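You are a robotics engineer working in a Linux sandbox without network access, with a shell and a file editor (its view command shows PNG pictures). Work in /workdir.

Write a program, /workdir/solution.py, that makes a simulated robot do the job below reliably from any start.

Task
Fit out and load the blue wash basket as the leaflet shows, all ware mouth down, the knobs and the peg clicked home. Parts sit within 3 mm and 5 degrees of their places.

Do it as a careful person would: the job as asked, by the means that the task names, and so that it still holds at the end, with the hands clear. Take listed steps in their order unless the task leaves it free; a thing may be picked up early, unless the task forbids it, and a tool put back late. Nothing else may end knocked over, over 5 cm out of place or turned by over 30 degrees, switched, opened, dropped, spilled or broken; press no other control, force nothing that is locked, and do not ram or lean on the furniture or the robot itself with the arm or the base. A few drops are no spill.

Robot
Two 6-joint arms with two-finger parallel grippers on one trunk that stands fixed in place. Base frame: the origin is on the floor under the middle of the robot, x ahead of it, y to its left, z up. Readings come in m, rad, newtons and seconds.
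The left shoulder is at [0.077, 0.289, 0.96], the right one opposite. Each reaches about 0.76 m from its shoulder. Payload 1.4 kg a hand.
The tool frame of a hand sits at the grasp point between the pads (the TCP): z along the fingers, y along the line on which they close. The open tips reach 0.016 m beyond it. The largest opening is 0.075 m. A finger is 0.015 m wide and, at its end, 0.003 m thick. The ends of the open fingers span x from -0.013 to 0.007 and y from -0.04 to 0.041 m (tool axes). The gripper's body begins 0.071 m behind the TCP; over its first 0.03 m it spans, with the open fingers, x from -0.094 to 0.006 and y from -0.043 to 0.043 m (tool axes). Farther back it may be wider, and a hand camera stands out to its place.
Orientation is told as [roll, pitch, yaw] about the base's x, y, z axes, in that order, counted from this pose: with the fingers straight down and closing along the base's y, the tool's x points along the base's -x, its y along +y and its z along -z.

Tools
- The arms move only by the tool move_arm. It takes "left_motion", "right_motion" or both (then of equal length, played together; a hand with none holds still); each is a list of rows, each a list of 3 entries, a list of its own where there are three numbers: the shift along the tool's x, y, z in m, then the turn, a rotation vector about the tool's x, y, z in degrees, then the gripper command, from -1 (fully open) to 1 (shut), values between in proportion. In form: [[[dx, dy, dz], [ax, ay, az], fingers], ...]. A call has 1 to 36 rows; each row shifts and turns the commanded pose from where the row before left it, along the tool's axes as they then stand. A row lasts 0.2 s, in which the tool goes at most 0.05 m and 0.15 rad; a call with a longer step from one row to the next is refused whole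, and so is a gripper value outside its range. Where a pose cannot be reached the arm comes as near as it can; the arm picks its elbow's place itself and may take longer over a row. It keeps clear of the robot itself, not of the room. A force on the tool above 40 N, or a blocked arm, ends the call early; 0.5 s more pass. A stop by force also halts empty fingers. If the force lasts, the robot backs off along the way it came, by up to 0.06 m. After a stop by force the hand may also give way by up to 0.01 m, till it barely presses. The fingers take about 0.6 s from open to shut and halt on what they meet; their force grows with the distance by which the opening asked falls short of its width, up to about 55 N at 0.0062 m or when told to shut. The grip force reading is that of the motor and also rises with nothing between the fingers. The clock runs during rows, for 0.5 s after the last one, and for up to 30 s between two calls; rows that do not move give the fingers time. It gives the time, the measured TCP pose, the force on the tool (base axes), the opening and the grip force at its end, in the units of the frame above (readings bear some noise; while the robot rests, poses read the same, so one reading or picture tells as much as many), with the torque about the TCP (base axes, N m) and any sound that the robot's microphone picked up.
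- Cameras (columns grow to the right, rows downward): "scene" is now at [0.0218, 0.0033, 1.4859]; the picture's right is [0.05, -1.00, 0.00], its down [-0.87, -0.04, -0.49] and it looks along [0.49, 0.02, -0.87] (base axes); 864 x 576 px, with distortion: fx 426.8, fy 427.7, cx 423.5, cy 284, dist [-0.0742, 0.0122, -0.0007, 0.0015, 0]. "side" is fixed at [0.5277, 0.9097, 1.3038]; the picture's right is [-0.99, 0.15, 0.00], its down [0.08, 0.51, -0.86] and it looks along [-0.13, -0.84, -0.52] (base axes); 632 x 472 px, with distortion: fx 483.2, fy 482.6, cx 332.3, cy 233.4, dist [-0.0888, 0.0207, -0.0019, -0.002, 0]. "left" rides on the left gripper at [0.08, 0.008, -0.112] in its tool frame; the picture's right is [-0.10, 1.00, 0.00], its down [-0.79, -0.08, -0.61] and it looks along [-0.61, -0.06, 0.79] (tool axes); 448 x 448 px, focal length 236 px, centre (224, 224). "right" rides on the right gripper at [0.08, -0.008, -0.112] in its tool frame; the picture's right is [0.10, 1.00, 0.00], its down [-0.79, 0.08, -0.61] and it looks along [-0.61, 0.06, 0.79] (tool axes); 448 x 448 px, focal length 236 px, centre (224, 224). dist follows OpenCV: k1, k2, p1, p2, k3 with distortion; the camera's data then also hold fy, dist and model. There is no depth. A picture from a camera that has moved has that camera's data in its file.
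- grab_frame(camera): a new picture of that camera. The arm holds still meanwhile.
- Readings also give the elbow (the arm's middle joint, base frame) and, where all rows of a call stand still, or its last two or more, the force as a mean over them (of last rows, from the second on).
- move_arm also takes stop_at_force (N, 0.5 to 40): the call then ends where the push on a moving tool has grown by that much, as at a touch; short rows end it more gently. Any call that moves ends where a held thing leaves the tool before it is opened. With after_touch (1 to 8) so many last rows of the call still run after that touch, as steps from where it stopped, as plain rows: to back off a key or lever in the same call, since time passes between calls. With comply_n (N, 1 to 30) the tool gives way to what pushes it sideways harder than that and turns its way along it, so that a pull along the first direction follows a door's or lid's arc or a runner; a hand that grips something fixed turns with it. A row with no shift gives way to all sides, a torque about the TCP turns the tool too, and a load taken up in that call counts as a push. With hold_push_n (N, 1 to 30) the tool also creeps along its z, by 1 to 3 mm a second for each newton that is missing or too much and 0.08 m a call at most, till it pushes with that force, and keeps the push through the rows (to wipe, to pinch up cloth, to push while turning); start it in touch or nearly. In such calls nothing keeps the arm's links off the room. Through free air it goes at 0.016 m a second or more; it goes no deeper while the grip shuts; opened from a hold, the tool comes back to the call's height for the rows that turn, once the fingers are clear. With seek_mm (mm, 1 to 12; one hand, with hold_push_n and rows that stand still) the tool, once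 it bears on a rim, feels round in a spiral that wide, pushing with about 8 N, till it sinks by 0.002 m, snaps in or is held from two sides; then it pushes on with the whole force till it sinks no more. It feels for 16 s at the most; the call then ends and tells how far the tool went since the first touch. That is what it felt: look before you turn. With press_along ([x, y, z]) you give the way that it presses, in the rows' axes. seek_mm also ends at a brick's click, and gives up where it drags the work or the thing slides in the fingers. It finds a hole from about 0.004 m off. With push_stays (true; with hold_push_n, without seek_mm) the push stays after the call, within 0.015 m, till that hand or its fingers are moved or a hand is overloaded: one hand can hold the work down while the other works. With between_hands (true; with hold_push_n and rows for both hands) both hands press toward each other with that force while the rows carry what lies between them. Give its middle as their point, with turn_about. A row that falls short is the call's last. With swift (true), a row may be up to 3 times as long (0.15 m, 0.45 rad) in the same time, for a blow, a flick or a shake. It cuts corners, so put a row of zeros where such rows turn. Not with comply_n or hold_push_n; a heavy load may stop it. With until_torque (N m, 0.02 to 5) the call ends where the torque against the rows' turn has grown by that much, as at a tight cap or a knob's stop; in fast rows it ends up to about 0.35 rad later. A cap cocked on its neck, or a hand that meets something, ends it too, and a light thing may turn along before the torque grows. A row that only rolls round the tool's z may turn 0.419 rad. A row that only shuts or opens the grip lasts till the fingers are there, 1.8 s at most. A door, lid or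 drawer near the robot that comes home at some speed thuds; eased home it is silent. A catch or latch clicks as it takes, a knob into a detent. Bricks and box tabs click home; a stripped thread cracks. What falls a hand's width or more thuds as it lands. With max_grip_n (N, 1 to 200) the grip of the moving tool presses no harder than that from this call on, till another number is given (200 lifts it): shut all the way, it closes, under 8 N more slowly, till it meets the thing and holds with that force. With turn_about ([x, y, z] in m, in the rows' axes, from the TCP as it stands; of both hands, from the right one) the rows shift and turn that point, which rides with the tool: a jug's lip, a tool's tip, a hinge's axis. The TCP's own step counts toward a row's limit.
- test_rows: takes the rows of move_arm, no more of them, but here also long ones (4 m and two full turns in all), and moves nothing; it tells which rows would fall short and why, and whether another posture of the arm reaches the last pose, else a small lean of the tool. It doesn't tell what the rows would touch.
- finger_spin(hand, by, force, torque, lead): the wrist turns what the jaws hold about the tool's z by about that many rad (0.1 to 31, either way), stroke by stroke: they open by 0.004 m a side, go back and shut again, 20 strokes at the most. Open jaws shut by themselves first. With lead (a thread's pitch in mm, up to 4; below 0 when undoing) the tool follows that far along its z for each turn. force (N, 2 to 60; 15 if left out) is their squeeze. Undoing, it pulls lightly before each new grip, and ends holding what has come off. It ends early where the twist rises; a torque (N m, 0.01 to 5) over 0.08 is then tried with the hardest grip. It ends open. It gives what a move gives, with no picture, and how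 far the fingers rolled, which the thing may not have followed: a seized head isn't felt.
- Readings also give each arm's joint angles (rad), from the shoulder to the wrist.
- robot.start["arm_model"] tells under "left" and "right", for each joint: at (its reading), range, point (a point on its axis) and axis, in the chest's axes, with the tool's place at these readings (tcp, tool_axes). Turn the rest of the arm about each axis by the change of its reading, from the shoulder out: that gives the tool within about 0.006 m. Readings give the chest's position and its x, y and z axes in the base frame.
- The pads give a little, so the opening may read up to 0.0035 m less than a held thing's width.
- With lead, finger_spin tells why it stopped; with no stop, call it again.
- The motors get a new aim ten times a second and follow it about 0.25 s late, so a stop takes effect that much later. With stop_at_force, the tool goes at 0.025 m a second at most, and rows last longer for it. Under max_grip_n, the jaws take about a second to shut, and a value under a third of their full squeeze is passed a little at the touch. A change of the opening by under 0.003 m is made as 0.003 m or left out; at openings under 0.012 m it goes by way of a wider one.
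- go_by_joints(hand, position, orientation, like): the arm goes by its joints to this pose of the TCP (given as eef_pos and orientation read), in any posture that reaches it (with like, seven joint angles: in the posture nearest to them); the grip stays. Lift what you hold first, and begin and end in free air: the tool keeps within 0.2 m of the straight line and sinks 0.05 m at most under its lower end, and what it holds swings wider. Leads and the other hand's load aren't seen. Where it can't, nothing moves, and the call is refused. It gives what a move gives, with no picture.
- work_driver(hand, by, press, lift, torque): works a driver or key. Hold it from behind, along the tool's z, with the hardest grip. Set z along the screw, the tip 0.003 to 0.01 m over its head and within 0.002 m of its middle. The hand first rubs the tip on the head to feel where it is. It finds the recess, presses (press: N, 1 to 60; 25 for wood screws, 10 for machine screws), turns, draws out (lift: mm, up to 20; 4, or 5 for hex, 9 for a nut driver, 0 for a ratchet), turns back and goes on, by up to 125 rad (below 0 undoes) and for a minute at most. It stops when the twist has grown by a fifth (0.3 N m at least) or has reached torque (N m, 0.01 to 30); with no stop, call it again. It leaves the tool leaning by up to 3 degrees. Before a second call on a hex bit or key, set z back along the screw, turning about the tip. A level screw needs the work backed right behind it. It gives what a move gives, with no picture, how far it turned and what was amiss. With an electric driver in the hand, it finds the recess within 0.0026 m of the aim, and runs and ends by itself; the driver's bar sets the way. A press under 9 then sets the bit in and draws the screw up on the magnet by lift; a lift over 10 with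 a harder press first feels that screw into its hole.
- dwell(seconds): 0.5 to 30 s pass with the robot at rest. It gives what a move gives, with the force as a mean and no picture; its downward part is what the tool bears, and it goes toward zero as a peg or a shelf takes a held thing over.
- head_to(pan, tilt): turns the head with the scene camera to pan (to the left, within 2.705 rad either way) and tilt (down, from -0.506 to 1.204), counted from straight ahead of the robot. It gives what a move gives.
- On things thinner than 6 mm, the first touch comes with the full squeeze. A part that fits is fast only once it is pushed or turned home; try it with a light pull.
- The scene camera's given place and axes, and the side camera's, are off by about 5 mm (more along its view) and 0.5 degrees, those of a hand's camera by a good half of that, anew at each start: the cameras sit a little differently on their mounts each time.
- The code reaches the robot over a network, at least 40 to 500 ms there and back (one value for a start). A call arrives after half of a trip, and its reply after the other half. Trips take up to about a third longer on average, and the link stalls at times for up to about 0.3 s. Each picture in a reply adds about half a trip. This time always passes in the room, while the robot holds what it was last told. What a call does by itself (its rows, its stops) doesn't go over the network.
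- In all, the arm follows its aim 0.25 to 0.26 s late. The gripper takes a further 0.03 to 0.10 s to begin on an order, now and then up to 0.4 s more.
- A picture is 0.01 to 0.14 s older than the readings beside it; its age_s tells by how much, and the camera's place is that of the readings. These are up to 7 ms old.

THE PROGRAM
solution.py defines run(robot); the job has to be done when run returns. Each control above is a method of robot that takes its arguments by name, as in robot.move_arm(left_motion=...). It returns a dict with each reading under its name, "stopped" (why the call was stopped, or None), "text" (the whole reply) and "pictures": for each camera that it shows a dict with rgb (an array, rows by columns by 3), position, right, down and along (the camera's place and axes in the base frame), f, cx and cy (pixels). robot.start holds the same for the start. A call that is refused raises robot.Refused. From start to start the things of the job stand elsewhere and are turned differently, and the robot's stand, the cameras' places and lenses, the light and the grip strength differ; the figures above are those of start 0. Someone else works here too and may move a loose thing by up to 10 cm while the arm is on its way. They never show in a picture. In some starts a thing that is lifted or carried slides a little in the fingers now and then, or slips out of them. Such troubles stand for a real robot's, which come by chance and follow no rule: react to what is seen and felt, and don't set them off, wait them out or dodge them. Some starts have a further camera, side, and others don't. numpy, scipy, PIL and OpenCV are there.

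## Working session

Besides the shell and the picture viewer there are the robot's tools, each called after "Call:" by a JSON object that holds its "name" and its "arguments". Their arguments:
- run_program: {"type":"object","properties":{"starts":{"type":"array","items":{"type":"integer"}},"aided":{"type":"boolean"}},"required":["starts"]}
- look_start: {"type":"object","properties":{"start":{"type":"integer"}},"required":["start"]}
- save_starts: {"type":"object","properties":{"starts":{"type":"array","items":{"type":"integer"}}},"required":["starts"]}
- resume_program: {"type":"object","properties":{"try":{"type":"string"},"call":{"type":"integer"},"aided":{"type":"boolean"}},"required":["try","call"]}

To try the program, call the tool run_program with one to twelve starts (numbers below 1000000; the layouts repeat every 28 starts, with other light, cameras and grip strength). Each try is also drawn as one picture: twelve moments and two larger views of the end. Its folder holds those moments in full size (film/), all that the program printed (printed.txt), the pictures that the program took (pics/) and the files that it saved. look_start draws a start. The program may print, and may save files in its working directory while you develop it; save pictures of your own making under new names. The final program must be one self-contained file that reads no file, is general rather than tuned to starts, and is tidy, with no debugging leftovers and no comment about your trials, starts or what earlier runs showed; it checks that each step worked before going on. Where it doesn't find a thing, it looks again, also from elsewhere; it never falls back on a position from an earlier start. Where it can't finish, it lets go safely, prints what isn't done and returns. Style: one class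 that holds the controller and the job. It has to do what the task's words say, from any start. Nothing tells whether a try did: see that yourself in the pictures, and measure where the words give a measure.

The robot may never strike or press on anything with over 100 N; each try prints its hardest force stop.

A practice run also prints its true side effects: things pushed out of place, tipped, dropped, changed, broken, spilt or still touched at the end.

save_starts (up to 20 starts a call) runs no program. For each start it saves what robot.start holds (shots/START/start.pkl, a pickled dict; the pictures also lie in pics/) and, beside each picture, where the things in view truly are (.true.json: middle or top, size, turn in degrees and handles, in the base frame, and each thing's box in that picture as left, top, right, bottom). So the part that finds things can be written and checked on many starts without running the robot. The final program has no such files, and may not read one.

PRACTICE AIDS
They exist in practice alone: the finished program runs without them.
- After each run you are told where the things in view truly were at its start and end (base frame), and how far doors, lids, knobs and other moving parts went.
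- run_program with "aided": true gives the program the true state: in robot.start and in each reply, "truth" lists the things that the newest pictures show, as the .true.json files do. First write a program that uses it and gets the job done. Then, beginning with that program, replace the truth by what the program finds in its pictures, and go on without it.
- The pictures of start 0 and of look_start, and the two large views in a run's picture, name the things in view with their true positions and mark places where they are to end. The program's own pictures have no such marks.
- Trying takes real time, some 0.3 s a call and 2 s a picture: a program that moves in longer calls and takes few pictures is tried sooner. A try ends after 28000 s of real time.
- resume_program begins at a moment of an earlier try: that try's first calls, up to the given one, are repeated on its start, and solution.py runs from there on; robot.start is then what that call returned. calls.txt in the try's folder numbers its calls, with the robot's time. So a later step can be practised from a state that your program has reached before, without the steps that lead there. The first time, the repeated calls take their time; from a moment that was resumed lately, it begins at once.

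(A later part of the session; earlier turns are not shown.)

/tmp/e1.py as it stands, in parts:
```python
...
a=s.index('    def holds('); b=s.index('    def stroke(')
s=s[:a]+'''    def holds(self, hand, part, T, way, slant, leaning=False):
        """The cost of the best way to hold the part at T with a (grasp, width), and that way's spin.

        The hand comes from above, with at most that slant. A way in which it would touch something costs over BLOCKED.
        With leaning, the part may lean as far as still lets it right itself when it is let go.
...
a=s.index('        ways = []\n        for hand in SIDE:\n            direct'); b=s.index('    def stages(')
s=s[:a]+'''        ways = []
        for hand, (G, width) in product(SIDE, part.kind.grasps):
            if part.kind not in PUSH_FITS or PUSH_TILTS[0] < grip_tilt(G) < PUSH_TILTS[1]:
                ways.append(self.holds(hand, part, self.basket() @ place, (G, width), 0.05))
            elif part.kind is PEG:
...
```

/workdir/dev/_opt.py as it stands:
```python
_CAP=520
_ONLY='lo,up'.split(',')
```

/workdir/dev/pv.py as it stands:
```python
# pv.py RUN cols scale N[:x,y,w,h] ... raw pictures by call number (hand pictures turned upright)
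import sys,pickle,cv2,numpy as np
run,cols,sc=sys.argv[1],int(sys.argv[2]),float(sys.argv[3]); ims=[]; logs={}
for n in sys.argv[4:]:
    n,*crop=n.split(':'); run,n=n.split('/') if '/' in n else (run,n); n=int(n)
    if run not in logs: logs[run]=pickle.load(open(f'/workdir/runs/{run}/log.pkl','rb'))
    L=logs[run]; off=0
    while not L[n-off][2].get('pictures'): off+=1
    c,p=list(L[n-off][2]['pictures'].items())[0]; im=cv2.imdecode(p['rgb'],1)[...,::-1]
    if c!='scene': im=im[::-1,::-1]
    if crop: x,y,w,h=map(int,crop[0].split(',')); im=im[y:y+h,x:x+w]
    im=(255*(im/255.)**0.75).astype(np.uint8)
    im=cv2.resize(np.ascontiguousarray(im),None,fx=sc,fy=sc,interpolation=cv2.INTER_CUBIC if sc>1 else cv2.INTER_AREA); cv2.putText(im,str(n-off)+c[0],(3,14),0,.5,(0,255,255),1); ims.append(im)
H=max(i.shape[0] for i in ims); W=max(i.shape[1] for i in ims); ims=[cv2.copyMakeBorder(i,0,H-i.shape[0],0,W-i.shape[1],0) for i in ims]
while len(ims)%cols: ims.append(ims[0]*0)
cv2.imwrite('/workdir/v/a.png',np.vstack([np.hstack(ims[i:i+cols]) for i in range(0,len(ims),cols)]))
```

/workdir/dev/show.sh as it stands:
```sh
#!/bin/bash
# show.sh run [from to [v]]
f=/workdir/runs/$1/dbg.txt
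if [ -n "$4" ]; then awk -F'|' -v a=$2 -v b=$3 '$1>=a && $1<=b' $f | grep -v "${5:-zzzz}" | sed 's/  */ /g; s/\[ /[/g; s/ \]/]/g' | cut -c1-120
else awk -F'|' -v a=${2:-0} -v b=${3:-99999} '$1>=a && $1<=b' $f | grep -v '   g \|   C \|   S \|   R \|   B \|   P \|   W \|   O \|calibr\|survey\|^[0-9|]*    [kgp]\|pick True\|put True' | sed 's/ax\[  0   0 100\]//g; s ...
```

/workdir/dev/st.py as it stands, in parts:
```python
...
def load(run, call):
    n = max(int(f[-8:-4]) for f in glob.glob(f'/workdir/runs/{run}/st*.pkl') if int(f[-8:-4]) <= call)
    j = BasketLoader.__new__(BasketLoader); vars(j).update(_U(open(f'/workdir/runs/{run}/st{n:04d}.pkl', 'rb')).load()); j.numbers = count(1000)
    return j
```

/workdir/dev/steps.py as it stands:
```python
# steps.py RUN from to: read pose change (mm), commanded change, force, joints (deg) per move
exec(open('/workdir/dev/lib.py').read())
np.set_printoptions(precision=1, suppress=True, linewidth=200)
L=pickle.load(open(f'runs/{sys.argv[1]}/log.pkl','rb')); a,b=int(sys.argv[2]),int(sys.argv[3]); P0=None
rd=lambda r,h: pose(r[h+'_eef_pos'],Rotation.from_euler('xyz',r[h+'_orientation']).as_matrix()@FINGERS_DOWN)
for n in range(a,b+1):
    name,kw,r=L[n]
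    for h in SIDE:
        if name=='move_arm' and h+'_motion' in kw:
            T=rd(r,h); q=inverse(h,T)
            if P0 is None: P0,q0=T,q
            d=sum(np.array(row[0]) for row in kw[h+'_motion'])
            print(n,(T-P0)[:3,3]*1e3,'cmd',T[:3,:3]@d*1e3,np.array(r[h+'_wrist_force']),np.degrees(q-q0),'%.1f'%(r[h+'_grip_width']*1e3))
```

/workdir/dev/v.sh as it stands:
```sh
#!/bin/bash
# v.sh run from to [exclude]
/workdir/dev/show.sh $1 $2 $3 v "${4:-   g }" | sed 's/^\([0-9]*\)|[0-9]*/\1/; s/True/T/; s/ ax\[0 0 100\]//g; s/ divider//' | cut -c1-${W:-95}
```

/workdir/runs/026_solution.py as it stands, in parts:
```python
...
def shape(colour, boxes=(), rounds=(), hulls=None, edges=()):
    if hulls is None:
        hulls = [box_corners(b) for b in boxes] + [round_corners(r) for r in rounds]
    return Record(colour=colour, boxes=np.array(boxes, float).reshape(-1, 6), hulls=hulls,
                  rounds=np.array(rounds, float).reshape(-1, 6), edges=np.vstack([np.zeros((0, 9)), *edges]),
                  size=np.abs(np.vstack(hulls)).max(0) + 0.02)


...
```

```bash
cd /workdir; for s in 171 170 174 178; do echo == $s; dev/show.sh 026_start$s 44 | grep -v "Push\|examine knob\|examine peg\|STEP\|SOUND\|set_aside\|put False" | sed 's/ right / R /; s/ left / L /; s/True/T/; s/examine/ex/; s/ -> place.*//' | cut -c1-100; done
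```

```text
== 171
44 holder 109.92759 [0. -1. 0.]
56 PLAN lower [485 345 767] L tilt 25 w3 cost 3
67 INJECT row 17 of 36
78 ex lower T [561 201 748] ax[39 -91 -10] x[92 39 3] 1.91 lift 13
78 PLAN lower [451 346 767] L tilt 25 w3 cost 3
84 INJECT row 5 of 6
95 ex lower T [451 350 767] ax[-34 -5 94] x[-4 100 4] 1.78 lift 13
95 PLAN lower [451 350 767] ax[-34 -5 94] L tilt 31 w3 cost 5
104 STOP stopped in row 36 (left hand): the held thing L the tool; the commanded pose is now the mea
113 ex lower False [511 137 767] x[87 -50 0] 0.90 lift 72
118 search lower T ['[560 203 748] ax[39 -91 -10]', '[542 165 742] ax[-88 -48 0]']
122 ex lower T [513 182 768] ax[96 29 -6] x[-30 92 -24] 1.88 lift 25
122 PLAN lower [560 203 748] ax[39 -91 -10] L tilt nan w38 cost 17
125 pick False open 51.6 F 0
130 ex lower False [560 203 748] ax[39 -91 -10] x[92 39 3] 0.90 lift 72
150 search lower T ['[513 182 768] ax[96 29 -6]', '[522 216 759] ax[-10 -4 99]']
154 ex lower False [522 216 759] ax[-10 -4 99] x[-33 94 0] 0.90 lift 72
174 search lower False ['[513 182 768] ax[96 29 -6]']
194 search lower T ['[513 182 768] ax[96 29 -6]', '[548 144 759] ax[-11 -4 99]']
198 ex lower False [548 144 759] ax[-11 -4 99] x[-34 94 0] 0.90 lift 72
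218 search lower False ['[513 182 768] ax[96 29 -6]']
218 PLAN None
218 PLAN upper [518 349 766] L tilt 10 w3 cost 1
221 pick False open 15.6 F 0
226 ex upper False [518 349 766] x[0 100 0] 0.90 lift 72
229 search upper T ['[553 351 767] ', '[502 56 767] ax[0 1 100]']
233 ex upper T [499 55 767] x[99 14 0] 1.85 lift 13
233 PLAN upper [499 55 767] L tilt 10 w3 cost 1
243 refind False [502 26 740] -88
243 pick False open 16.0 F 0
243 PLAN upper [499 55 767] L tilt 18 w3 cost 1
252 refind False [502 26 740] -88
252 pick False open 16.0 F 0
252 PLAN upper [499 55 767] L tilt 25 w3 cost 2
261 refind False [502 26 740] -88
261 pick False open 16.0 F 0
261 PLAN upper [499 55 767] R tilt 25 w3 cost 2
271 refind False [502 26 740] -88
271 pick False open 16.0 F 0
271 PLAN upper [499 55 767] L tilt 31 w3 cost 3
280 refind False [502 26 740] -88
280 pick False open 16.0 F 0
280 PLAN upper [499 55 767] R tilt 31 w3 cost 3
289 refind False [502 26 740] -88
289 pick False open 16.0 F 0
289 PLAN upper [499 55 767] L tilt 10 w3 cost 4
298 refind False [502 26 740] -88
298 pick False open 16.0 F 0
298 PLAN upper [499 55 767] L tilt 36 w3 cost 4
307 refind False [502 26 740] -88
307 pick False open 16.0 F 0
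307 PLAN upper [499 55 767] R tilt 36 w3 cost 4
316 refind False [502 26 740] -88
316 pick False open 16.0 F 0
316 PLAN upper [499 55 767] R tilt 18 w3 cost 4
325 refind False [502 26 740] -88
325 pick False open 16.0 F 0
325 PLAN upper [499 55 767] L tilt 18 w3 cost 4
334 refind False [502 26 740] -88
334 pick False open 16.0 F 0
334 PLAN upper [499 55 767] L tilt 40 w3 cost 5
343 refind False [502 26 740] -88
343 pick False open 16.0 F 0
343 PLAN upper [499 55 767] R tilt 40 w3 cost 5
352 refind False [502 26 740] -88
352 pick False open 16.0 F 0
== 170
44 holder 130.4754 [4. -2. 0.]
56 PLAN lower [419 483 767] L tilt -0 w3 cost 1
65 INJECT row 18 of 36
76 ex lower T [455 351 748] ax[-2 -95 -31] x[100 -2 -1] 1.90 lift 13
76 PLAN lower [450 482 767] L tilt -0 w3 cost 1
89 INJECT row 29 of 36
100 ex lower False [481 211 767] x[58 -82 0] 0.90 lift 72
105 search lower T ['[453 355 748] ax[-2 -95 -31]', '[541 327 742] ax[-61 -79 0]']
109 ex lower T [535 328 751] ax[-57 -82 -7] x[-82 57 7] 1.61 lift 13
109 PLAN lower [535 328 751] ax[-57 -82 -7] L tilt nan w38 cost 15
117 meeting ('[420 50 920] ax[0 -77 64]', 180, 31, array([25., -0., 16.]))
118 INJECT row 0 of 18
120 hand_over False open 0.0
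129 ex lower T [538 333 751] ax[-51 -85 -11] x[-86 51 8] 1.58 lift 72
129 PLAN lower [456 351 749] ax[-1 -97 -24] L tilt nan w38 cost 14
138 meeting None
138 hand_over False open 37.2
156 ex lower T [454 351 749] ax[-1 -99 -14] x[100 -1 -1] 1.89 lift 13
156 PLAN lower [454 351 749] ax[-1 -99 -14] L tilt nan w38 cost 11
164 meeting None
164 hand_over False open 37.5
181 ex lower T [455 349 750] ax[-1 -99 -13] x[100 -1 0] 1.91 lift 13
181 PLAN lower [455 349 750] ax[-1 -99 -13] L tilt nan w38 cost 14
189 STOP stopped in row 6 (left hand): the held thing L the tool; the commanded pose is now the meas
198 ex lower T [451 357 750] ax[-1 -99 -17] x[100 -1 0] 1.88 lift 13
198 PLAN lower [451 357 750] ax[-1 -99 -17] L tilt nan w38 cost 14
207 STOP stopped in row 5 (left hand): the held thing L the tool; the commanded pose is now the meas
216 ex lower T [447 363 750] ax[1 -98 -18] x[100 1 0] 1.91 lift 13
216 PLAN lower [447 363 750] ax[1 -98 -18] L tilt nan w38 cost 15
226 meeting ('[360 50 920] ax[-66 -38 64]', -60, 31, array([25., -0., 16.]))
239 hand_over T open 2.4
421 ex lower T [426 132 757] ax[97 -1 23] x[-1 -100 1] 1.71 lift 13
421 PLAN lower [533 345 751] ax[-38 -92 -13] L tilt nan w38 cost 15
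424 pick False open 51.0 F 0
429 ex lower False [533 345 751] ax[-38 -92 -13] x[-92 37 8] 0.90 lift 72
432 search lower T ['[426 132 757] ax[97 -1 23]', '[509 115 749] ax[-82 -58 0]']
436 ex lower T [490 113 774] ax[-85 -50 -17] x[-46 86 -21] 1.83 lift 13
436 PLAN lower [490 113 774] ax[-85 -50 -17] L tilt nan w38 cost 14
444 meeting ('[420 50 920] ax[0 -77 64]', 180, 31, array([25., -0., 16.]))
445 INJECT row 1 of 19
447 hand_over False open 0.0
456 ex lower T [487 109 773] ax[-88 -45 -11] x[-42 88 -22] 1.87 lift 13
456 PLAN lower [487 109 773] ax[-88 -45 -11] L tilt nan w38 cost 36
464 pick False open 51.3 F 0
469 ex lower T [487 109 773] ax[-88 -46 -12] x[-43 88 -22] 1.86 lift 13
469 PLAN lower [487 109 773] ax[-88 -46 -12] L tilt nan w38 cost 36
478 meeting None
478 hand_over False open 37.2
498 ex lower T [485 110 774] ax[-88 -46 -11] x[-43 88 -20] 1.84 lift 13
498 PLAN lower [427 129 757] ax[97 -1 23] L tilt nan w38 cost 37
510 pick False open 51.0 F 0
515 ex lower T [442 133 750] ax[100 -3 1] x[-3 -100 0] 1.91 lift 13
515 PLAN lower [442 133 750] ax[100 -3 1] L tilt nan w38 cost 38
521 CAP
== 174
44 holder 104.07497 [-3. 1. 0.]
56 PLAN lower [421 422 767] L tilt -0 w3 cost 1
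66 INJECT row 1 of 36
77 ex lower T [418 426 767] x[-3 100 0] 1.66 lift 13
77 PLAN lower [451 427 766] L tilt -0 w3 cost 1
85 INJECT row 0 of 36
96 ex lower T [452 426 767] x[-3 100 0] 1.46 lift 72
96 PLAN lower [418 427 767] L tilt 10 w3 cost 1
134 CHECK lower T [-0.1 0.4 1.7] TRUE [-0.8 0.5 0.5]
134 PLAN lower [452 426 767] L tilt 10 w3 cost 1
170 CHECK lower T [-0. 0.2 1.4] TRUE [0.4 0.5 0.5]
170 PLAN upper [486 429 766] L tilt -0 w3 cost 3
178 INJECT row 1 of 30
189 ex upper T [486 427 767] x[-3 100 0] 1.81 lift 13
189 PLAN upper [519 430 765] L tilt -0 w3 cost 3
196 INJECT row 4 of 6
207 ex upper T [522 434 766] ax[-36 -7 93] x[-5 100 6] 1.93 lift 13
207 PLAN upper [486 428 767] L tilt -10 w3 cost 3
243 CHECK upper T [-0.7 -0.1 0.7] TRUE [-0.7 -0.6 0.5]
243 PLAN upper [522 434 766] ax[-36 -7 93] L tilt -10 w3 cost 4
281 CHECK upper T [-0.5 -0. 1.8] TRUE [0.3 0.6 0.5]
== 178
44 holder 110.39613 [2. -2. 0.]
56 PLAN lower [299 484 767] L tilt -0 w3 cost 1
68 INJECT row 1 of 36
79 ex lower T [293 486 767] x[7 100 0] 1.95 lift 13
79 PLAN lower [327 482 767] L tilt -0 w3 cost 1
87 INJECT row 1 of 36
98 ex lower T [328 481 767] x[7 100 0] 1.76 lift 13
98 PLAN lower [293 485 767] ax[1 -1 100] L tilt 10 w3 cost 1
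136 CHECK lower T [-0. 0.5 1.4] TRUE [-0.2 0.5 0.5]
136 PLAN lower [328 481 767] L tilt 10 w3 cost 1
180 CHECK lower T [-0. -0.2 0.8] TRUE [-0.4 -0.5 0.5]
180 PLAN upper [362 479 766] L tilt -0 w3 cost 2
192 INJECT row 0 of 3
203 ex upper T [405 134 751] ax[-2 71 70] x[100 3 1] 1.63 lift 13
203 PLAN None
```

```bash
cd /workdir && python3 - <<'E'
import pickle,numpy as np
L=pickle.load(open('runs/026_start171/log.pkl','rb'))
last={}
for i,(n,kw,r) in enumerate(L):
    for t in r.get('truth') or []:
        if t['name'] in('wash basket','hold-down grid'):
            c=np.round(t['centre'],3)
            if t['name'] not in last or np.abs(c-last[t['name']]).max()>.004: print(i,n,t['name'],c,round(t['yaw'])); last[t['name']]=c
E
python3 -c "
import cv2
im=cv2.imread('/workdir/runs/026_start171/film.png'); h=im.shape[0]
cv2.imwrite('/workdir/v/a.png', im[:int(h*0.6)])"
```

```text
0 start wash basket [0.504 0.067 0.789] 4
0 start hold-down grid [0.683 0.424 0.761] -77
26 move_arm wash basket [0.489 0.025 0.79 ] -88
102 move_arm hold-down grid [0.658 0.424 0.768] -78
104 move_arm wash basket [ 0.512 -0.209  0.05 ] 0
104 move_arm hold-down grid [0.788 0.395 0.753] -39
```

View /workdir/v/a.png

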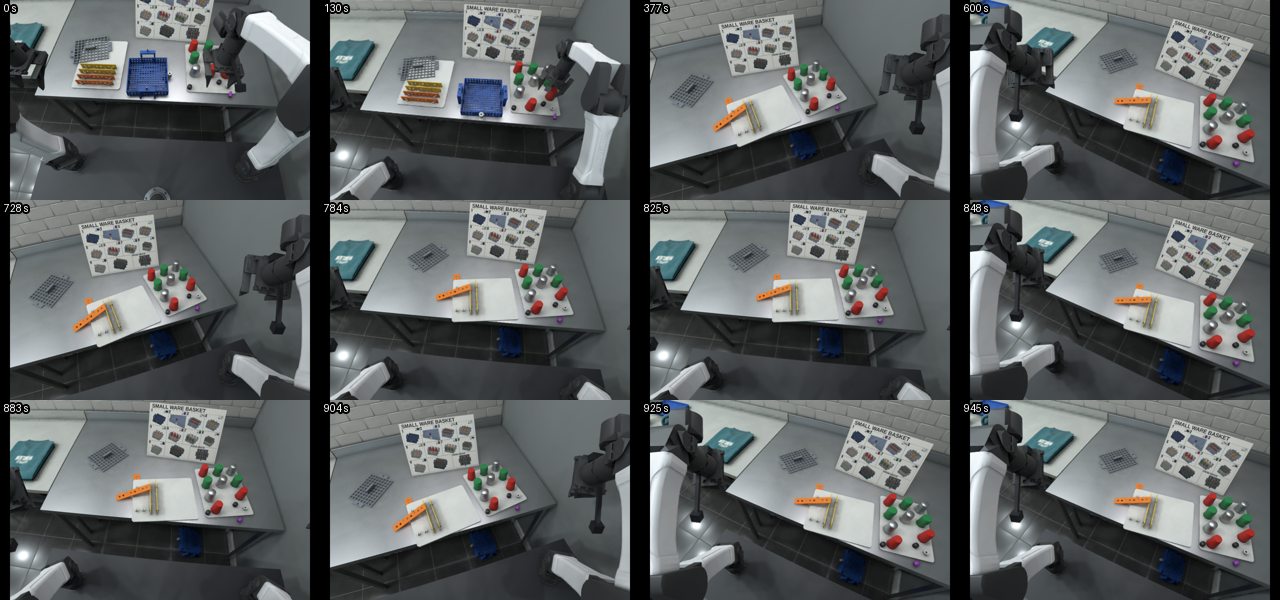

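```bash
cd /workdir && W=110 dev/v.sh 026_start171 95 105 zzz; python3 dev/steps.py 026_start171 100 104 | cut -c1-170; W=110 dev/v.sh 026_start174 243 252 zzz; python3 dev/pv.py 026_start171 4 0.75 93:0,100,448,348 98:0,100,448,348 103:0,100,448,348 026_start178/203:0,100,448,348
```

```text
95 P l upper table T 0.84 n116 s-0.3 [-0.6 -2.4 -0.9][0. 0. 0.5]
95 P l upper table T 0.80 n127 s-0.2 [0. 1.4 -0.5][-0. 0. -0.2]
95 P l upper table T 0.54 n79 s0.7 [1.2 -3.3 0.][0. 0. -0.1]
95 P l upper table T 0.56 n88 s1.2 [-0.5 4.2 0.][-0. 0. -0.1]
95 examine lower T [451 350 767] ax[-34 -5 94] x[-4 100 4] 1.78 lift 13 t7
95 PLAN lower [451 350 767] ax[-34 -5 94] left tilt 31 w3 cost 5 -> place [534 28 766] t0
98 P l lower table T 0.77 n157 s-0.6 [1.6 -0.9 -2.4][3.8 0.9 1.4]
99 g T [0.5 -0.1 -0.2][-0.1 -0.3 -0.1] z58.1 [0.4 0.3 -0.1]
100 g T [-0.2 0.6 0.1][0. -0.2 0.3] z37.5 [-0.5 0.5 -0.5]
101 pick T open 2.8 F 49
102 g T [-22.6 0.5 -18.2][-0.2 5.6 -0.1] z68.1 [0.2 0. -6.1]
103 P l lower left False 0.18 n30 s0.2 [0. 0. 0.][0. 0. 0.]
104 STOP stopped in row 36 (left hand): the held thing left the tool; the commanded pose is now the measured o
104 SOUND heard: thud
104 put False
105 g T [0.4 -0. 0.5][-0. -0.1 0.] z222.5 [-2.7 0.4 -0.4]
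100 [0. 0. 0.] cmd [ 12.3   4.1 -17.6] [-0.5  0.5 -0.5] [0. 0. 0. 0. 0. 0.] 15.6
101 [-3.2  0.2 -1.2] cmd [0. 0. 0.] [ 1.1 -0.1  6.1] [ 0.1  0.2 -0.2  0.8  0.1 -1.4] 2.8
102 [-26.1   0.5  31.3] cmd [ 6.9  0.2 59.1] [ 0.2  0.  -6.1] [ 0.  -5.8 -1.8 13.9 -0.9 -1.4] 3.2
104 [  43.4 -177.6  137.5] cmd [-69.4 -99.6 112.3] [ 0.2 -0.6 -0.7] [  10.7   11.5  -59.7   47.8  -46.6 -112.1] 0.0
243 B l T 0.54 0.63 n489 [-0.6 -0.5 0.5][-0. 0. 0.]
243 P l upper basket T 0.71 n86 s0.1 [-0. 1.2 1.3][0.1 0.1 0.]
243 CHECK upper T [-0.7 -0.1 0.7] TRUE [-0.7 -0.6 0.5]
243 PLAN upper [522 434 766] ax[-36 -7 93] left tilt -10 w3 cost 4 -> place [457 63 766] t0
246 P l upper table T 0.81 n88 s-1.1 [-0.6 -2.5 0.8][-0.4 0.3 0.2]
247 g T [-1.3 -0.6 -1.3][0. 0.1 -0.1] z61.8 [0.1 -0.9 0.4]
248 g T [-1.5 -0.5 -1.3][-0. 0.2 -0.1] z61.8 [-0.9 -0.1 -0.2]
249 g T [0.5 0.4 0.2][0.1 -0.1 -0.] z63.4 [-1.4 -0.4 -0.2]
250 g T [1.1 -0.8 1.8][0.2 -0.2 0.1] z44.4 [-0.4 -0.5 0.2]
251 pick T open 3.6 F 47
252 g T [-24.7 -5.2 -29.6][-0.9 6.9 0.5] z63.7 [0. 0.1 -8.6]
```

View /workdir/v/a.png

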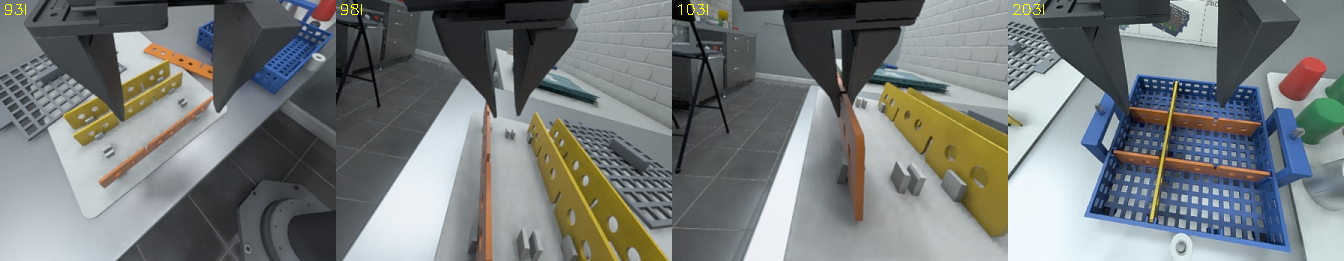

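```bash
cd /workdir; wc -l src/*.py; cat build.sh dev.sh; ls runs | tail -20
```

```text
   142 src/a_geom.py
    97 src/b_shape.py
   202 src/c_models.py
   200 src/d_vision.py
   208 src/e_find.py
   268 src/f_control.py
   203 src/g_plan.py
   322 src/h_look.py
   449 src/i_job.py
  2091 total
#!/bin/bash
cd /workdir; cat src/[a-z]_*.py "$@" > solution.py; python3 -m py_compile solution.py && date
#!/bin/bash
# [CAP=n] [HOOK=file] dev.sh [only-list|all] [run-dir call]
cd /workdir; echo "_CAP=${CAP:-900}" > dev/_opt.py
[ -n "$1" ] && [ "$1" != all ] && echo "_ONLY='$1'.split(',')" >> dev/_opt.py
[ -n "$2" ] && python3 -c "
import base64,zlib,sys
print('_STATE=%r;_CALL=$3'%base64.b64encode(zlib.compress(open('runs/$2/st%04d.pkl'%$3,'rb').read())))" >> dev/_opt.py
./build.sh dev/_opt.py $HOOK dev/tail.py
022_start105
023_solution.py
023_start105
023_start84
023_start93
024_solution.py
024_start112
024_start119
024_start121
024_start124
025_solution.py
025_start140
025_start143
025_start146
025_start150
026_solution.py
026_start170
026_start171
026_start174
026_start178
```

```bash
cd /workdir; cat src/i_job.py
```

```text
    # ------------------------------------------------------------ bringing the basket within reach

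    def basket_room(self, poses):
        """For each pose of the basket, its gap from the trays and, less room for fingers, from the loose parts."""
        points = np.vstack([apply(B, BASKET_FOOT) for B in poses])
        room = np.minimum(distance(points, self.trays), distance(points + 0.008 * UP, self.loose_things()) - 0.012)
        return room.reshape(len(poses), -1).min(1)

    def basket_spot(self, turns, wish):
        """The place nearest to the wished one where the basket has room in each of those turns."""
        tray = self.trays[0][1][:3, 3]
        spots = [np.array([x, y, TABLE]) for x in np.arange(max(tray[0] - 0.127, 0.4), tray[0] - 0.01, 0.01)
                 for y in np.arange(tray[1] + 0.24, tray[1] + 0.37, 0.005)]
        room = np.min([self.basket_room([pose(spot, rz(turn)) for spot in spots]) for turn in turns], axis=0)
        return spots[np.argmin(np.linalg.norm((spots - wish)[:, :2], axis=1) - 12 * np.minimum(room, 0.009))]

    def basket_route(self, goal):
        """Poses that lead the basket to the goal, by way of a place with room to turn if it needs one."""
        B = self.basket()
        route = level_path(B, goal)
        if self.basket_room(route).min() < min(0.004, self.basket_room([B, goal]).min() - 0.001):
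            spot = self.basket_spot([yaw_of(T) for T in route[::2]], (B + goal)[:3, 3] / 2)
            stops = [B, pose(spot, B[:3, :3]), pose(spot, goal[:3, :3]), goal]
            route = [T for a, b in zip(stops, stops[1:]) for T in level_path(a, b)]
        return route

    def drag_basket(self, hand, route):
        """Takes the basket by the wall that leads farthest along the route, and slides it that far."""
        B, choices = self.basket(), []
        others = self.bounds + self.fixtures + self.things(*[part for part in self.parts if part.frame == "basket"])
        for G, opening in BASKET_GRASPS:
            if self.raised(hand, B @ G, HOVER, 0) is None or self.posture_cost(hand, B @ G) > 3:
                continue
            costs = np.array([self.posture_cost(hand, T @ G) for T in route])
            costs[gaps(self.spheres(hand, [T @ G for T in route], opening), others) < 0.01] = np.inf
            n = np.argmax(np.r_[costs, np.inf] > 3)
            if n and gaps(self.spheres(hand, [B @ G], opening), self.obstacles())[0] > 0.003:
                choices.append((n - 0.3 * costs[:n].mean() + 1.5 * G[2, 0] - 20 * G[2, 3], n, G, opening))
        if not choices:
            return False
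        _, n, G, opening = max(choices, key=lambda choice: choice[0])
        self.set_fingers(hand, opening)
        if not self.travel(hand, shifted(B @ G, HOVER * UP)) or not self.sight_basket(self.look(hand)):
            return self.find_basket_again(hand)
        if np.linalg.norm((self.basket() - B)[:3, 3]) > 0.01:
            return True
        self.glide(hand, shifted(self.basket() @ G, 0.025 * UP))
        if self.glide(hand, self.basket() @ G):
            self.set_fingers(hand, 0, max_grip_n=45)
            self.drive(hand, [self.joints(hand, shifted(T @ G, 0.001 * UP)) for T in route[:n]], free=False)
            self.move_basket_estimate(self.tool(hand) @ inv(G))
            self.relax(hand)
            self.set_fingers(hand, opening)
        self.back_off(hand)
        return (self.sight_basket(self.look_at(hand, self.basket()[:3, 3] + 0.02 * UP, 0.25))
                or self.find_basket_again(hand))

    def arrange_basket(self):
        """Slides the basket to where both hands reach all of it, its socket toward the robot."""
        goal = pose(self.basket_spot([-np.pi / 2], np.array([0.25, 0, TABLE])), rz(-np.pi / 2))
        for _ in range(7):
            if self.basket_near(goal, 0.012, 6) or not any(
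                    self.drag_basket(hand, self.basket_route(goal)) for hand in SIDE if self.arms[hand].looks):
                break
        self.arranged = self.basket()

    def basket_near(self, T, shift, degrees):
        off = to_vector(inv(T) @ self.basket())
        return np.linalg.norm(off[:2]) < shift and abs(off[5]) < rad(degrees)

    # ------------------------------------------------------------ picking and placing

    def relax(self, hand):
        """Takes the push off whatever the hand bears on."""
        arm = self.arms[hand]
        self.send(hand, [forward(hand, arm.q + arm.lag.mean(0))] * 2)

    def back_off(self, hand, height=HOVER):
        top = self.raised(hand, self.tool(hand), height)
        if top is None or not self.glide(hand, top, free=False):
            self.send(hand, [shifted(self.read_pose(hand), height * share * UP) for share in (0.3, 0.6, 1, 1)])

    def approach(self, move):
        """Brings the open hand over the part and measures it from there. Tells whether it lies as planned."""
        hand, part, planned = move.hand, move.part, self.pose_of(move.part)
        for attempt in range(3):
            before = self.pose_of(part)
            top = self.raised(hand, before @ move.grip, HOVER)
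            if top is None or not (self.glide if attempt else self.travel)(hand, top):
                return False
            view = self.look(hand)
            if part.frame == "basket" and not self.sight_basket(view):
                self.find_basket_again(hand)
                return False
            if not self.sight_part(view, part, doubt([0.002, 0.002, 0.0012], [0.003, 0.003, 0.01], before)):
                part.examined = False
                return False
            if np.linalg.norm((self.pose_of(part) - before)[:3, 3]) < 0.005:
                break
        error = (self.pose_of(part) - planned)[:3, 3] * [1, 1, 0]
        if np.linalg.norm(error) < 0.015 and len(part.tried) == 1:
            for other in self.neighbours(part, 0.25):
                other.T = shifted(other.T, 0.7 * error)
        return np.linalg.norm(error) < 0.02

    def grip(self, move):
        """Closes the hand on the part. Tells whether it holds it."""
        hand, part, opening = move.hand, move.part, move.width + move.part.kind.leeway + 0.002
        self.set_fingers(hand, opening)
        if not self.approach(move):
            return False
        move.origin, move.clicks = self.pose_of(part), self.clicks
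        goal = move.origin @ move.grip
        above = shifted(goal, 0.022 * unit(UP - goal[2, 1] * goal[:3, 1]))
        reached = self.settle(hand, above, PAD[None], 0.0012) and self.glide(hand, goal, 0.008)
        if reached and abs((self.tool(hand) - goal)[2, 3]) > 0.003:
            reached = self.glide(hand, goal, 0.008, free=False) and (self.tool(hand) - goal)[2, 3] < 0.007
        if reached and self.close_on(hand, part, move.grip, move.width):
            return True
        self.set_fingers(hand, opening)
        self.glide(hand, above, free=False)
        self.back_off(hand, 0.03)
        part.examined = False
        return False

    def close_on(self, hand, part, G, width):
        """Shuts the fingers. If they halt at about that width, the part is theirs, in the grasp G."""
        self.set_fingers(hand, 0, max_grip_n=part.kind.squeeze)
        if not max(0.0014, width - 0.008) < self.opening(hand) < width + 0.005:
            return False
        self.set_pose(part, self.pose_of(part), hand)
        part.T[1, 3], part.width = inv(G)[1, 3], self.opening(hand)
        part.covariance = part.covariance + doubt([0.001, 0.0007, 0.001], 0.03 if part.kind.round else 0.004, part.T)
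        return True

    def check_hold(self, hand, view=None):
        """Measures how the part sits in the fingers, given a view. If it is gone, it is to be looked for below."""
        part = self.held(hand)
        if self.opening(hand) > max(0.0014, part.width - 0.006):
            if view:
                self.sight_part(view, part, doubt(0.0003, 0.008 if part.kind.round else 0.002, part.T))
            return True
        self.set_pose(part, self.at_rest(part, self.pose_of(part)))
        part.examined, part.dropped = False, True
        self.set_fingers(hand, 0.03)
        return False

    def observe(self, move):
        """Measures the part in the hand and the basket, by the hand's own camera and from aside by the other's."""
        hand, part = move.hand, move.part
        view = self.look(hand)
        if not self.check_hold(hand, view):
            return False
        if move.target.frame == "table":
            return True
        sighted = part.kind is not GRID and self.sight_basket(view)
        second = self.watch(OTHER[hand], part)
        return second and self.sight_part(second, part, doubt([0.0008, 0.0002, 0.001], [0.002, 0.012, 0.002], part.T),
                                          LOOK_NOISE if sighted else doubt(0.003, 0.01)) or sighted

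    def goal(self, move, height, aside=(0, 0)):
        """The tool's pose that holds the part so high above its target."""
        return shifted(self.pose_of(move.target) @ move.spin @ inv(move.part.T), [*aside, height])

    def offsets(self, move):
        """How far the feet of the held part are from where they are to rest."""
        feet = move.part.kind.feet
        return apply(self.pose_of(move.part), feet) - apply(self.pose_of(move.target) @ move.spin, feet)

    def line_up(self, move, height, within, aside=(0, 0)):
        return self.settle(move.hand, self.goal(move, height, aside), apply(move.part.T, move.part.kind.feet), within)

    def way_to_hold(self, move, T, staging):
        return self.holds(move.hand, move.part, T, (inv(move.part.T), move.width), 0.3,
                          staging and self.may_lean(move.part, T))

    def let_down(self, move, start, end, aside=(0, 0)):
        """Lowers the held part along its target's plumb line, with care from the height start to the height end."""
        return (self.glide(move.hand, self.goal(move, start, aside), 0.004, free=False)
                and self.creep(move.hand, self.goal(move, end, aside), apply(move.part.T, move.part.kind.feet).mean(0)))

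    def carry(self, move, height):
        """Brings the held part over its target, and again if it or the basket is then seen to have shifted."""
        hand, part, target = move.hand, move.part, move.target
        for _ in range(3):
            cost, move.spin = self.way_to_hold(move, self.pose_of(target), target.place is None)
            if cost > BLOCKED + 18 or not self.travel(hand, self.goal(move, height)):
                return False
            before = self.goal(move, height)
            if self.observe(move):
                change = to_vector(inv(before) @ self.goal(move, height))
                if np.linalg.norm(change[:3]) < 0.012 and np.linalg.norm(change[3:]) < rad(5):
                    return True
            elif not (self.held(hand) and self.find_basket_again(hand)):
                return False
        return False

    def swing_peg(self, move):
        """Turns the peg in a light grip, by its pin against the holder, till it points along the fingers."""
        hand, part, deeper = move.hand, move.part, 0
        for _ in range(6):
            tilt = grip_tilt(inv(part.T))
            if PUSH_TILTS[0] < tilt < PUSH_TILTS[1]:
                return True
            path = self.stroke(hand, part.T)[1]
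            if path is None:
                return False
            path, way = [shifted(T, -deeper * UP) for T in path], unit((path[1] - path[0])[:3, 3])
            if not (self.travel(hand, shifted(path[0], 0.03 * UP)) and self.settle(hand, path[0], PAD[None], 0.002)):
                return False
            self.set_fingers(hand, 0, max_grip_n=1)
            self.push(hand, path[1:], part.T[:3, 3], np.outer(np.minimum(0.5 * np.arange(len(path)), 1.3), way))
            for force in (2.0, 2.7, 3.4):
                _say('   S', (path[-1] - self.tool(hand))[:3, 3] * 1e3, way, self.reply[hand + '_wrist_force'], self.reply[hand + '_finger_force'])
                if (path[-1] - self.tool(hand))[:3, 3] @ way < 0.0015:
                    break
                self.push(hand, path[-1:], part.T[:3, 3], [force * way])
            self.glide(hand, shifted(path[-1], 0.03 * UP - 0.01 * way), 0.007, free=False)
            self.set_fingers(hand, 0, max_grip_n=PEG.squeeze)
            view = self.look(hand)
            self.refit_held(view, part, np.arange(tilt + 4, max(-10, tilt - 80), -8))
            if not self.check_hold(hand, view):
                return False
            if tilt - grip_tilt(inv(part.T)) < 5:
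                self.locate_holder()
                deeper = 0.002
        return False

    def hand_over(self, move):
        """Passes a divider that is held by its edges to the other hand, which takes it by its faces."""
        giver, taker, part, meeting = move.hand, OTHER[move.hand], move.part, self.meeting(move)
        if meeting is None:
            return False
        T, G = meeting
        self.set_fingers(taker, 0.032)
        if not (self.travel(giver, T @ inv(part.T)) and self.check_hold(giver, self.look(giver))
                and self.travel(taker, self.pose_of(part) @ G @ pose(-0.11 * UP))):
            return False
        for back in (0.06, 0.03):
            reached = self.glide(taker, self.pose_of(part) @ G @ pose(-back * UP))
            self.sight_part(self.look(taker), part, NO_DOUBT, doubt(0.004, 0.02))
        taken = reached and self.glide(taker, self.pose_of(part) @ G, 0.008) and self.close_on(taker, part, G, 0.003)
        if taken:
            move.hand, move.grip, move.width = taker, G, 0.003
            part.covariance = doubt([0.003, 0.0003, 0.003], [0.005, 0.04, 0.005], part.T)
        idle = OTHER[move.hand]
        self.set_fingers(idle, 0.056)
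        self.glide(idle, self.tool(idle) @ pose(-0.07 * UP), free=False)
        self.park(idle)
        return self.check_hold(move.hand) and taken

    def lower_ware(self, move):
        """Lets a cup down into its cell and sets it on the middle of it."""
        hand, entry = move.hand, move.part.kind.entry
        if not (self.line_up(move, entry + 0.004, 0.0025) and self.glide(hand, self.goal(move, 0.014), 0.008, free=False)
                and self.check_hold(hand) and self.offsets(move)[0, 2] < 0.022):
            return False
        self.sight_basket(self.look(hand))
        for _ in range(3):
            self.let_down(move, 0.008, 0)
            off = self.offsets(move)[0]
            if np.linalg.norm(off[:2]) < 0.0013 and off[2] < 0.005:
                break
            self.glide(hand, self.goal(move, 0.015), free=False)
        else:
            self.let_down(move, 0.008, 0)
        return True

    def thread(self, move):
        """Feels the part into its guides, into its socket or onto its studs, and takes it home."""
        hand, kind, jams = move.hand, move.part.kind, 0
        for attempt, aside in enumerate(POKES):
            if not (self.line_up(move, kind.entry + 0.012, 0.002, aside) and (attempt % 3 or self.observe(move))
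                    and self.let_down(move, kind.entry + 0.007, kind.entry - 0.005, aside)):
                return False
            if self.offsets(move)[:, 2].max() > kind.entry - 0.004:
                self.press(hand, self.tool(hand), apply(move.part.T, kind.feet).mean(0), [1, 2, 3, 3])
            if not self.observe(move):
                return False
            off = self.offsets(move)
            if off[:, 2].max() < kind.entry - 0.0028 and np.abs(off[:, :2]).max() < 0.0035:
                if self.take_home(move):
                    return True
                jams += kind in PUSH_FITS
            self.glide(hand, self.goal(move, kind.entry + 0.013, aside), free=False)
            if jams == 2:
                break
        return False

    def take_home(self, move):
        """Lets a threaded part down to its seat. A peg or knob is pushed till it clicks."""
        hand, part, force = move.hand, move.part, 0
        if part.kind not in PUSH_FITS:
            self.glide(hand, self.goal(move, -0.006), 0.006, free=False)
            self.relax(hand)
            return self.offsets(move)[:, 2].max() < 0.007
        seat = shifted(self.tool(hand), -self.offsets(move)[0, 2] * UP)
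        for most in (22, 29, 36):
            if self.clicks > move.clicks or self.reply[hand + "_wrist_force"][2] > 32 or self.reply["stopped"]:
                break
            self.press(hand, seat, part.T[:3, 3], np.linspace(force, most, 7)[1:])
            force = most
        self.press(hand, self.tool(hand), part.T[:3, 3], [force / 2, 3])
        self.relax(hand)
        part.clicked = self.clicks > move.clicks
        return part.clicked

    def put(self, move):
        """Lifts the held part, carries it to its target and seats it there."""
        kind, seating = move.part.kind, move.target.place is not None
        self.back_off(move.hand)
        if not (self.check_hold(move.hand, self.look(move.hand))
                and (not seating or kind is not PEG or self.swing_peg(move))
                and (not seating or kind not in DIVIDERS or move.width < 0.01 or self.hand_over(move))
                and self.carry(move, 0.016 + (kind.entry if move.target.frame == "basket" else 0.008))):
            return False
        if kind in WARE and move.target.frame == "basket":
            return self.lower_ware(move)
        return self.thread(move) if seating else self.let_down(move, 0.007, -0.002)

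    def set_aside(self, move):
        """Sets the held part down at a free place, or where it was taken from, when it cannot go to its target."""
        hand, part = move.hand, move.part
        places = [(self.way_to_hold(move, T, True)[0], T) for T in self.stages(part) + [move.origin]]
        for _, T in sorted(places, key=lambda place: place[0])[:3]:
            move.target = self.stage_at(T)
            if self.put(move) or not self.held(hand):
                break
        else:
            points, solids = apply(self.pose_of(part), part.kind.surface), self.obstacles(part)
            drop = next(d for d in count(0, 0.002) if distance(points - d * UP, solids).min() < 0.002)
            self.glide(hand, shifted(self.tool(hand), -drop * UP), free=False)
        if self.held(hand):
            self.let_go(move)

    def let_go(self, move):
        self.set_pose(move.part, self.pose_of(move.part))
        self.set_fingers(move.hand, move.width + move.part.kind.leeway)
        self.back_off(move.hand)
        move.part.examined = False

    def check_place(self, part, place, hand):
        """Measures where a part has come to rest in the basket, and tells whether that is its place."""
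        kind, sightings = part.kind, 0
        wanted = min((place @ spin for spin in kind.spins), key=lambda T: np.linalg.norm(T - part.T))
        if kind in WARE:
            part.T, part.covariance = pose([*part.T[:2, 3], place[2, 3]]), doubt([0.002, 0.002, 0.0003], 0.008)
        else:
            part.T = shifted(wanted, (part.T - place)[2, 3] * UP * (kind.round and not part.clicked))
            part.covariance = doubt([0.0002 if kind in DIVIDERS else 0.001, 0.0006, 0.003], [0.008, 0.03, 0.005])
        for yaw in () if part.clicked else (-35, 35, 0):
            view = self.look_at(hand, self.pose_of(part)[:3, 3], 0.2 if kind.round else 0.28, yaw,
                                0 if kind in WARE else 20, part)
            if self.sight_basket(view):
                sightings += self.sight_part(view, part, NO_DOUBT)
            else:
                self.find_basket_again(hand)
            if sightings == 2 or sightings and kind in WARE and np.linalg.norm((part.T - place)[:2, 3]) < 0.001:
                break
        off = apply(part.T, kind.feet) - apply(wanted, kind.feet)
        allowed = min(0.0017 + 0.0003 * len(part.tried), 0.0028) if kind in WARE else 0.003
        part.examined = part.clicked or sightings > 0
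        seated = np.linalg.norm(off[:, :2], axis=1).max() < allowed and off[:, 2].max() < 0.005 and kind not in PUSH_FITS
        part.place = place if part.clicked or sightings and seated else None
        return part.place is not None

    # ------------------------------------------------------------ the job

    def open_places(self, kind):
        """The empty places for that kind, the farthest from the right hand first."""
        places = [T for T in kind.places if not any(part.place is T for part in self.parts)]
        return sorted(places, key=lambda T: -np.linalg.norm((self.basket() @ T)[:2, 3] - [0.06, -0.3]))

    def next_move(self, kind):
        """The move that goes toward filling an open place, first of all with a part that is nearly there."""
        loose, places = [part for part in self.of_kind(kind) if part.place is None and part.examined], self.open_places(kind)
        for part, place in product(loose, places):
            if np.linalg.norm((self.pose_of(part) - self.basket() @ place)[:2, 3]) < 0.025:
                return self.plan([part], place)
        return self.plan(loose, places[0]) if loose else None

    def take_stock(self, kind):
        """Settles how each part lies that is in doubt, and looks for those of that kind that are missed."""
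        for _ in range(4):
            for part in sorted(self.parts, key=lambda part: not part.dropped):
                if not part.examined:
                    self.examine(part)
            if len(self.of_kind(kind)) == len(kind.places):
                break
            self.search(kind)

    def fit_one(self, kind):
        """One move toward filling the next open place of that kind. Tells whether it is worth going on."""
        self.take_stock(kind)
        if not self.basket_near(self.arranged, 0.03, 12):
            self.arrange_basket()
        move = self.next_move(kind)
        if move is None:
            return False
        move.part.tried.append(move.way)
        if not self.grip(move):
            return True
        move.part.stagings += move.target.place is None
        off = self.offsets(move)[0]
        threaded = kind in PUSH_FITS and np.linalg.norm(off[:2]) < 0.004 and off[2] < kind.entry - 0.002
        if threaded and move.target.place is not None and self.take_home(move) or self.put(move):
            self.let_go(move)
            if move.target.place is not None:
                self.check_place(move.part, move.target.place, move.hand)
        elif self.held(move.hand):
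            self.set_aside(move)
        return True

    def do_step(self, kind):
        for _ in range(3 * len(kind.places) + 8):
            if not self.open_places(kind) or not self.fit_one(kind):
                break
        return not self.open_places(kind)

    def inspect(self):
        """Checks all the ware once more before the grid covers it, and puts right what has shifted."""
        for part in self.placed(*WARE):
            self.check_place(part, part.place, "right")
        return all(self.do_step(kind) for kind in WARE)

    def prepare(self):
        if not (self.survey() and self.calibrate("left")):
            return False
        self.align_with_head("left")
        self.arrange_basket()
        if not self.calibrate("right"):
            return False
        self.locate_holder()
        return True

    def run(self):
        if self.prepare():
            for kind in STEPS:
                if kind is GRID and not self.inspect() or not self.do_step(kind):
                    break
        for hand in SIDE:
            self.park(hand)
        for kind in STEPS:
            if self.open_places(kind):
                print(f"Not done: {len(self.open_places(kind))} x {kind.name}")


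def run(robot):
    BasketLoader(robot).run()
```

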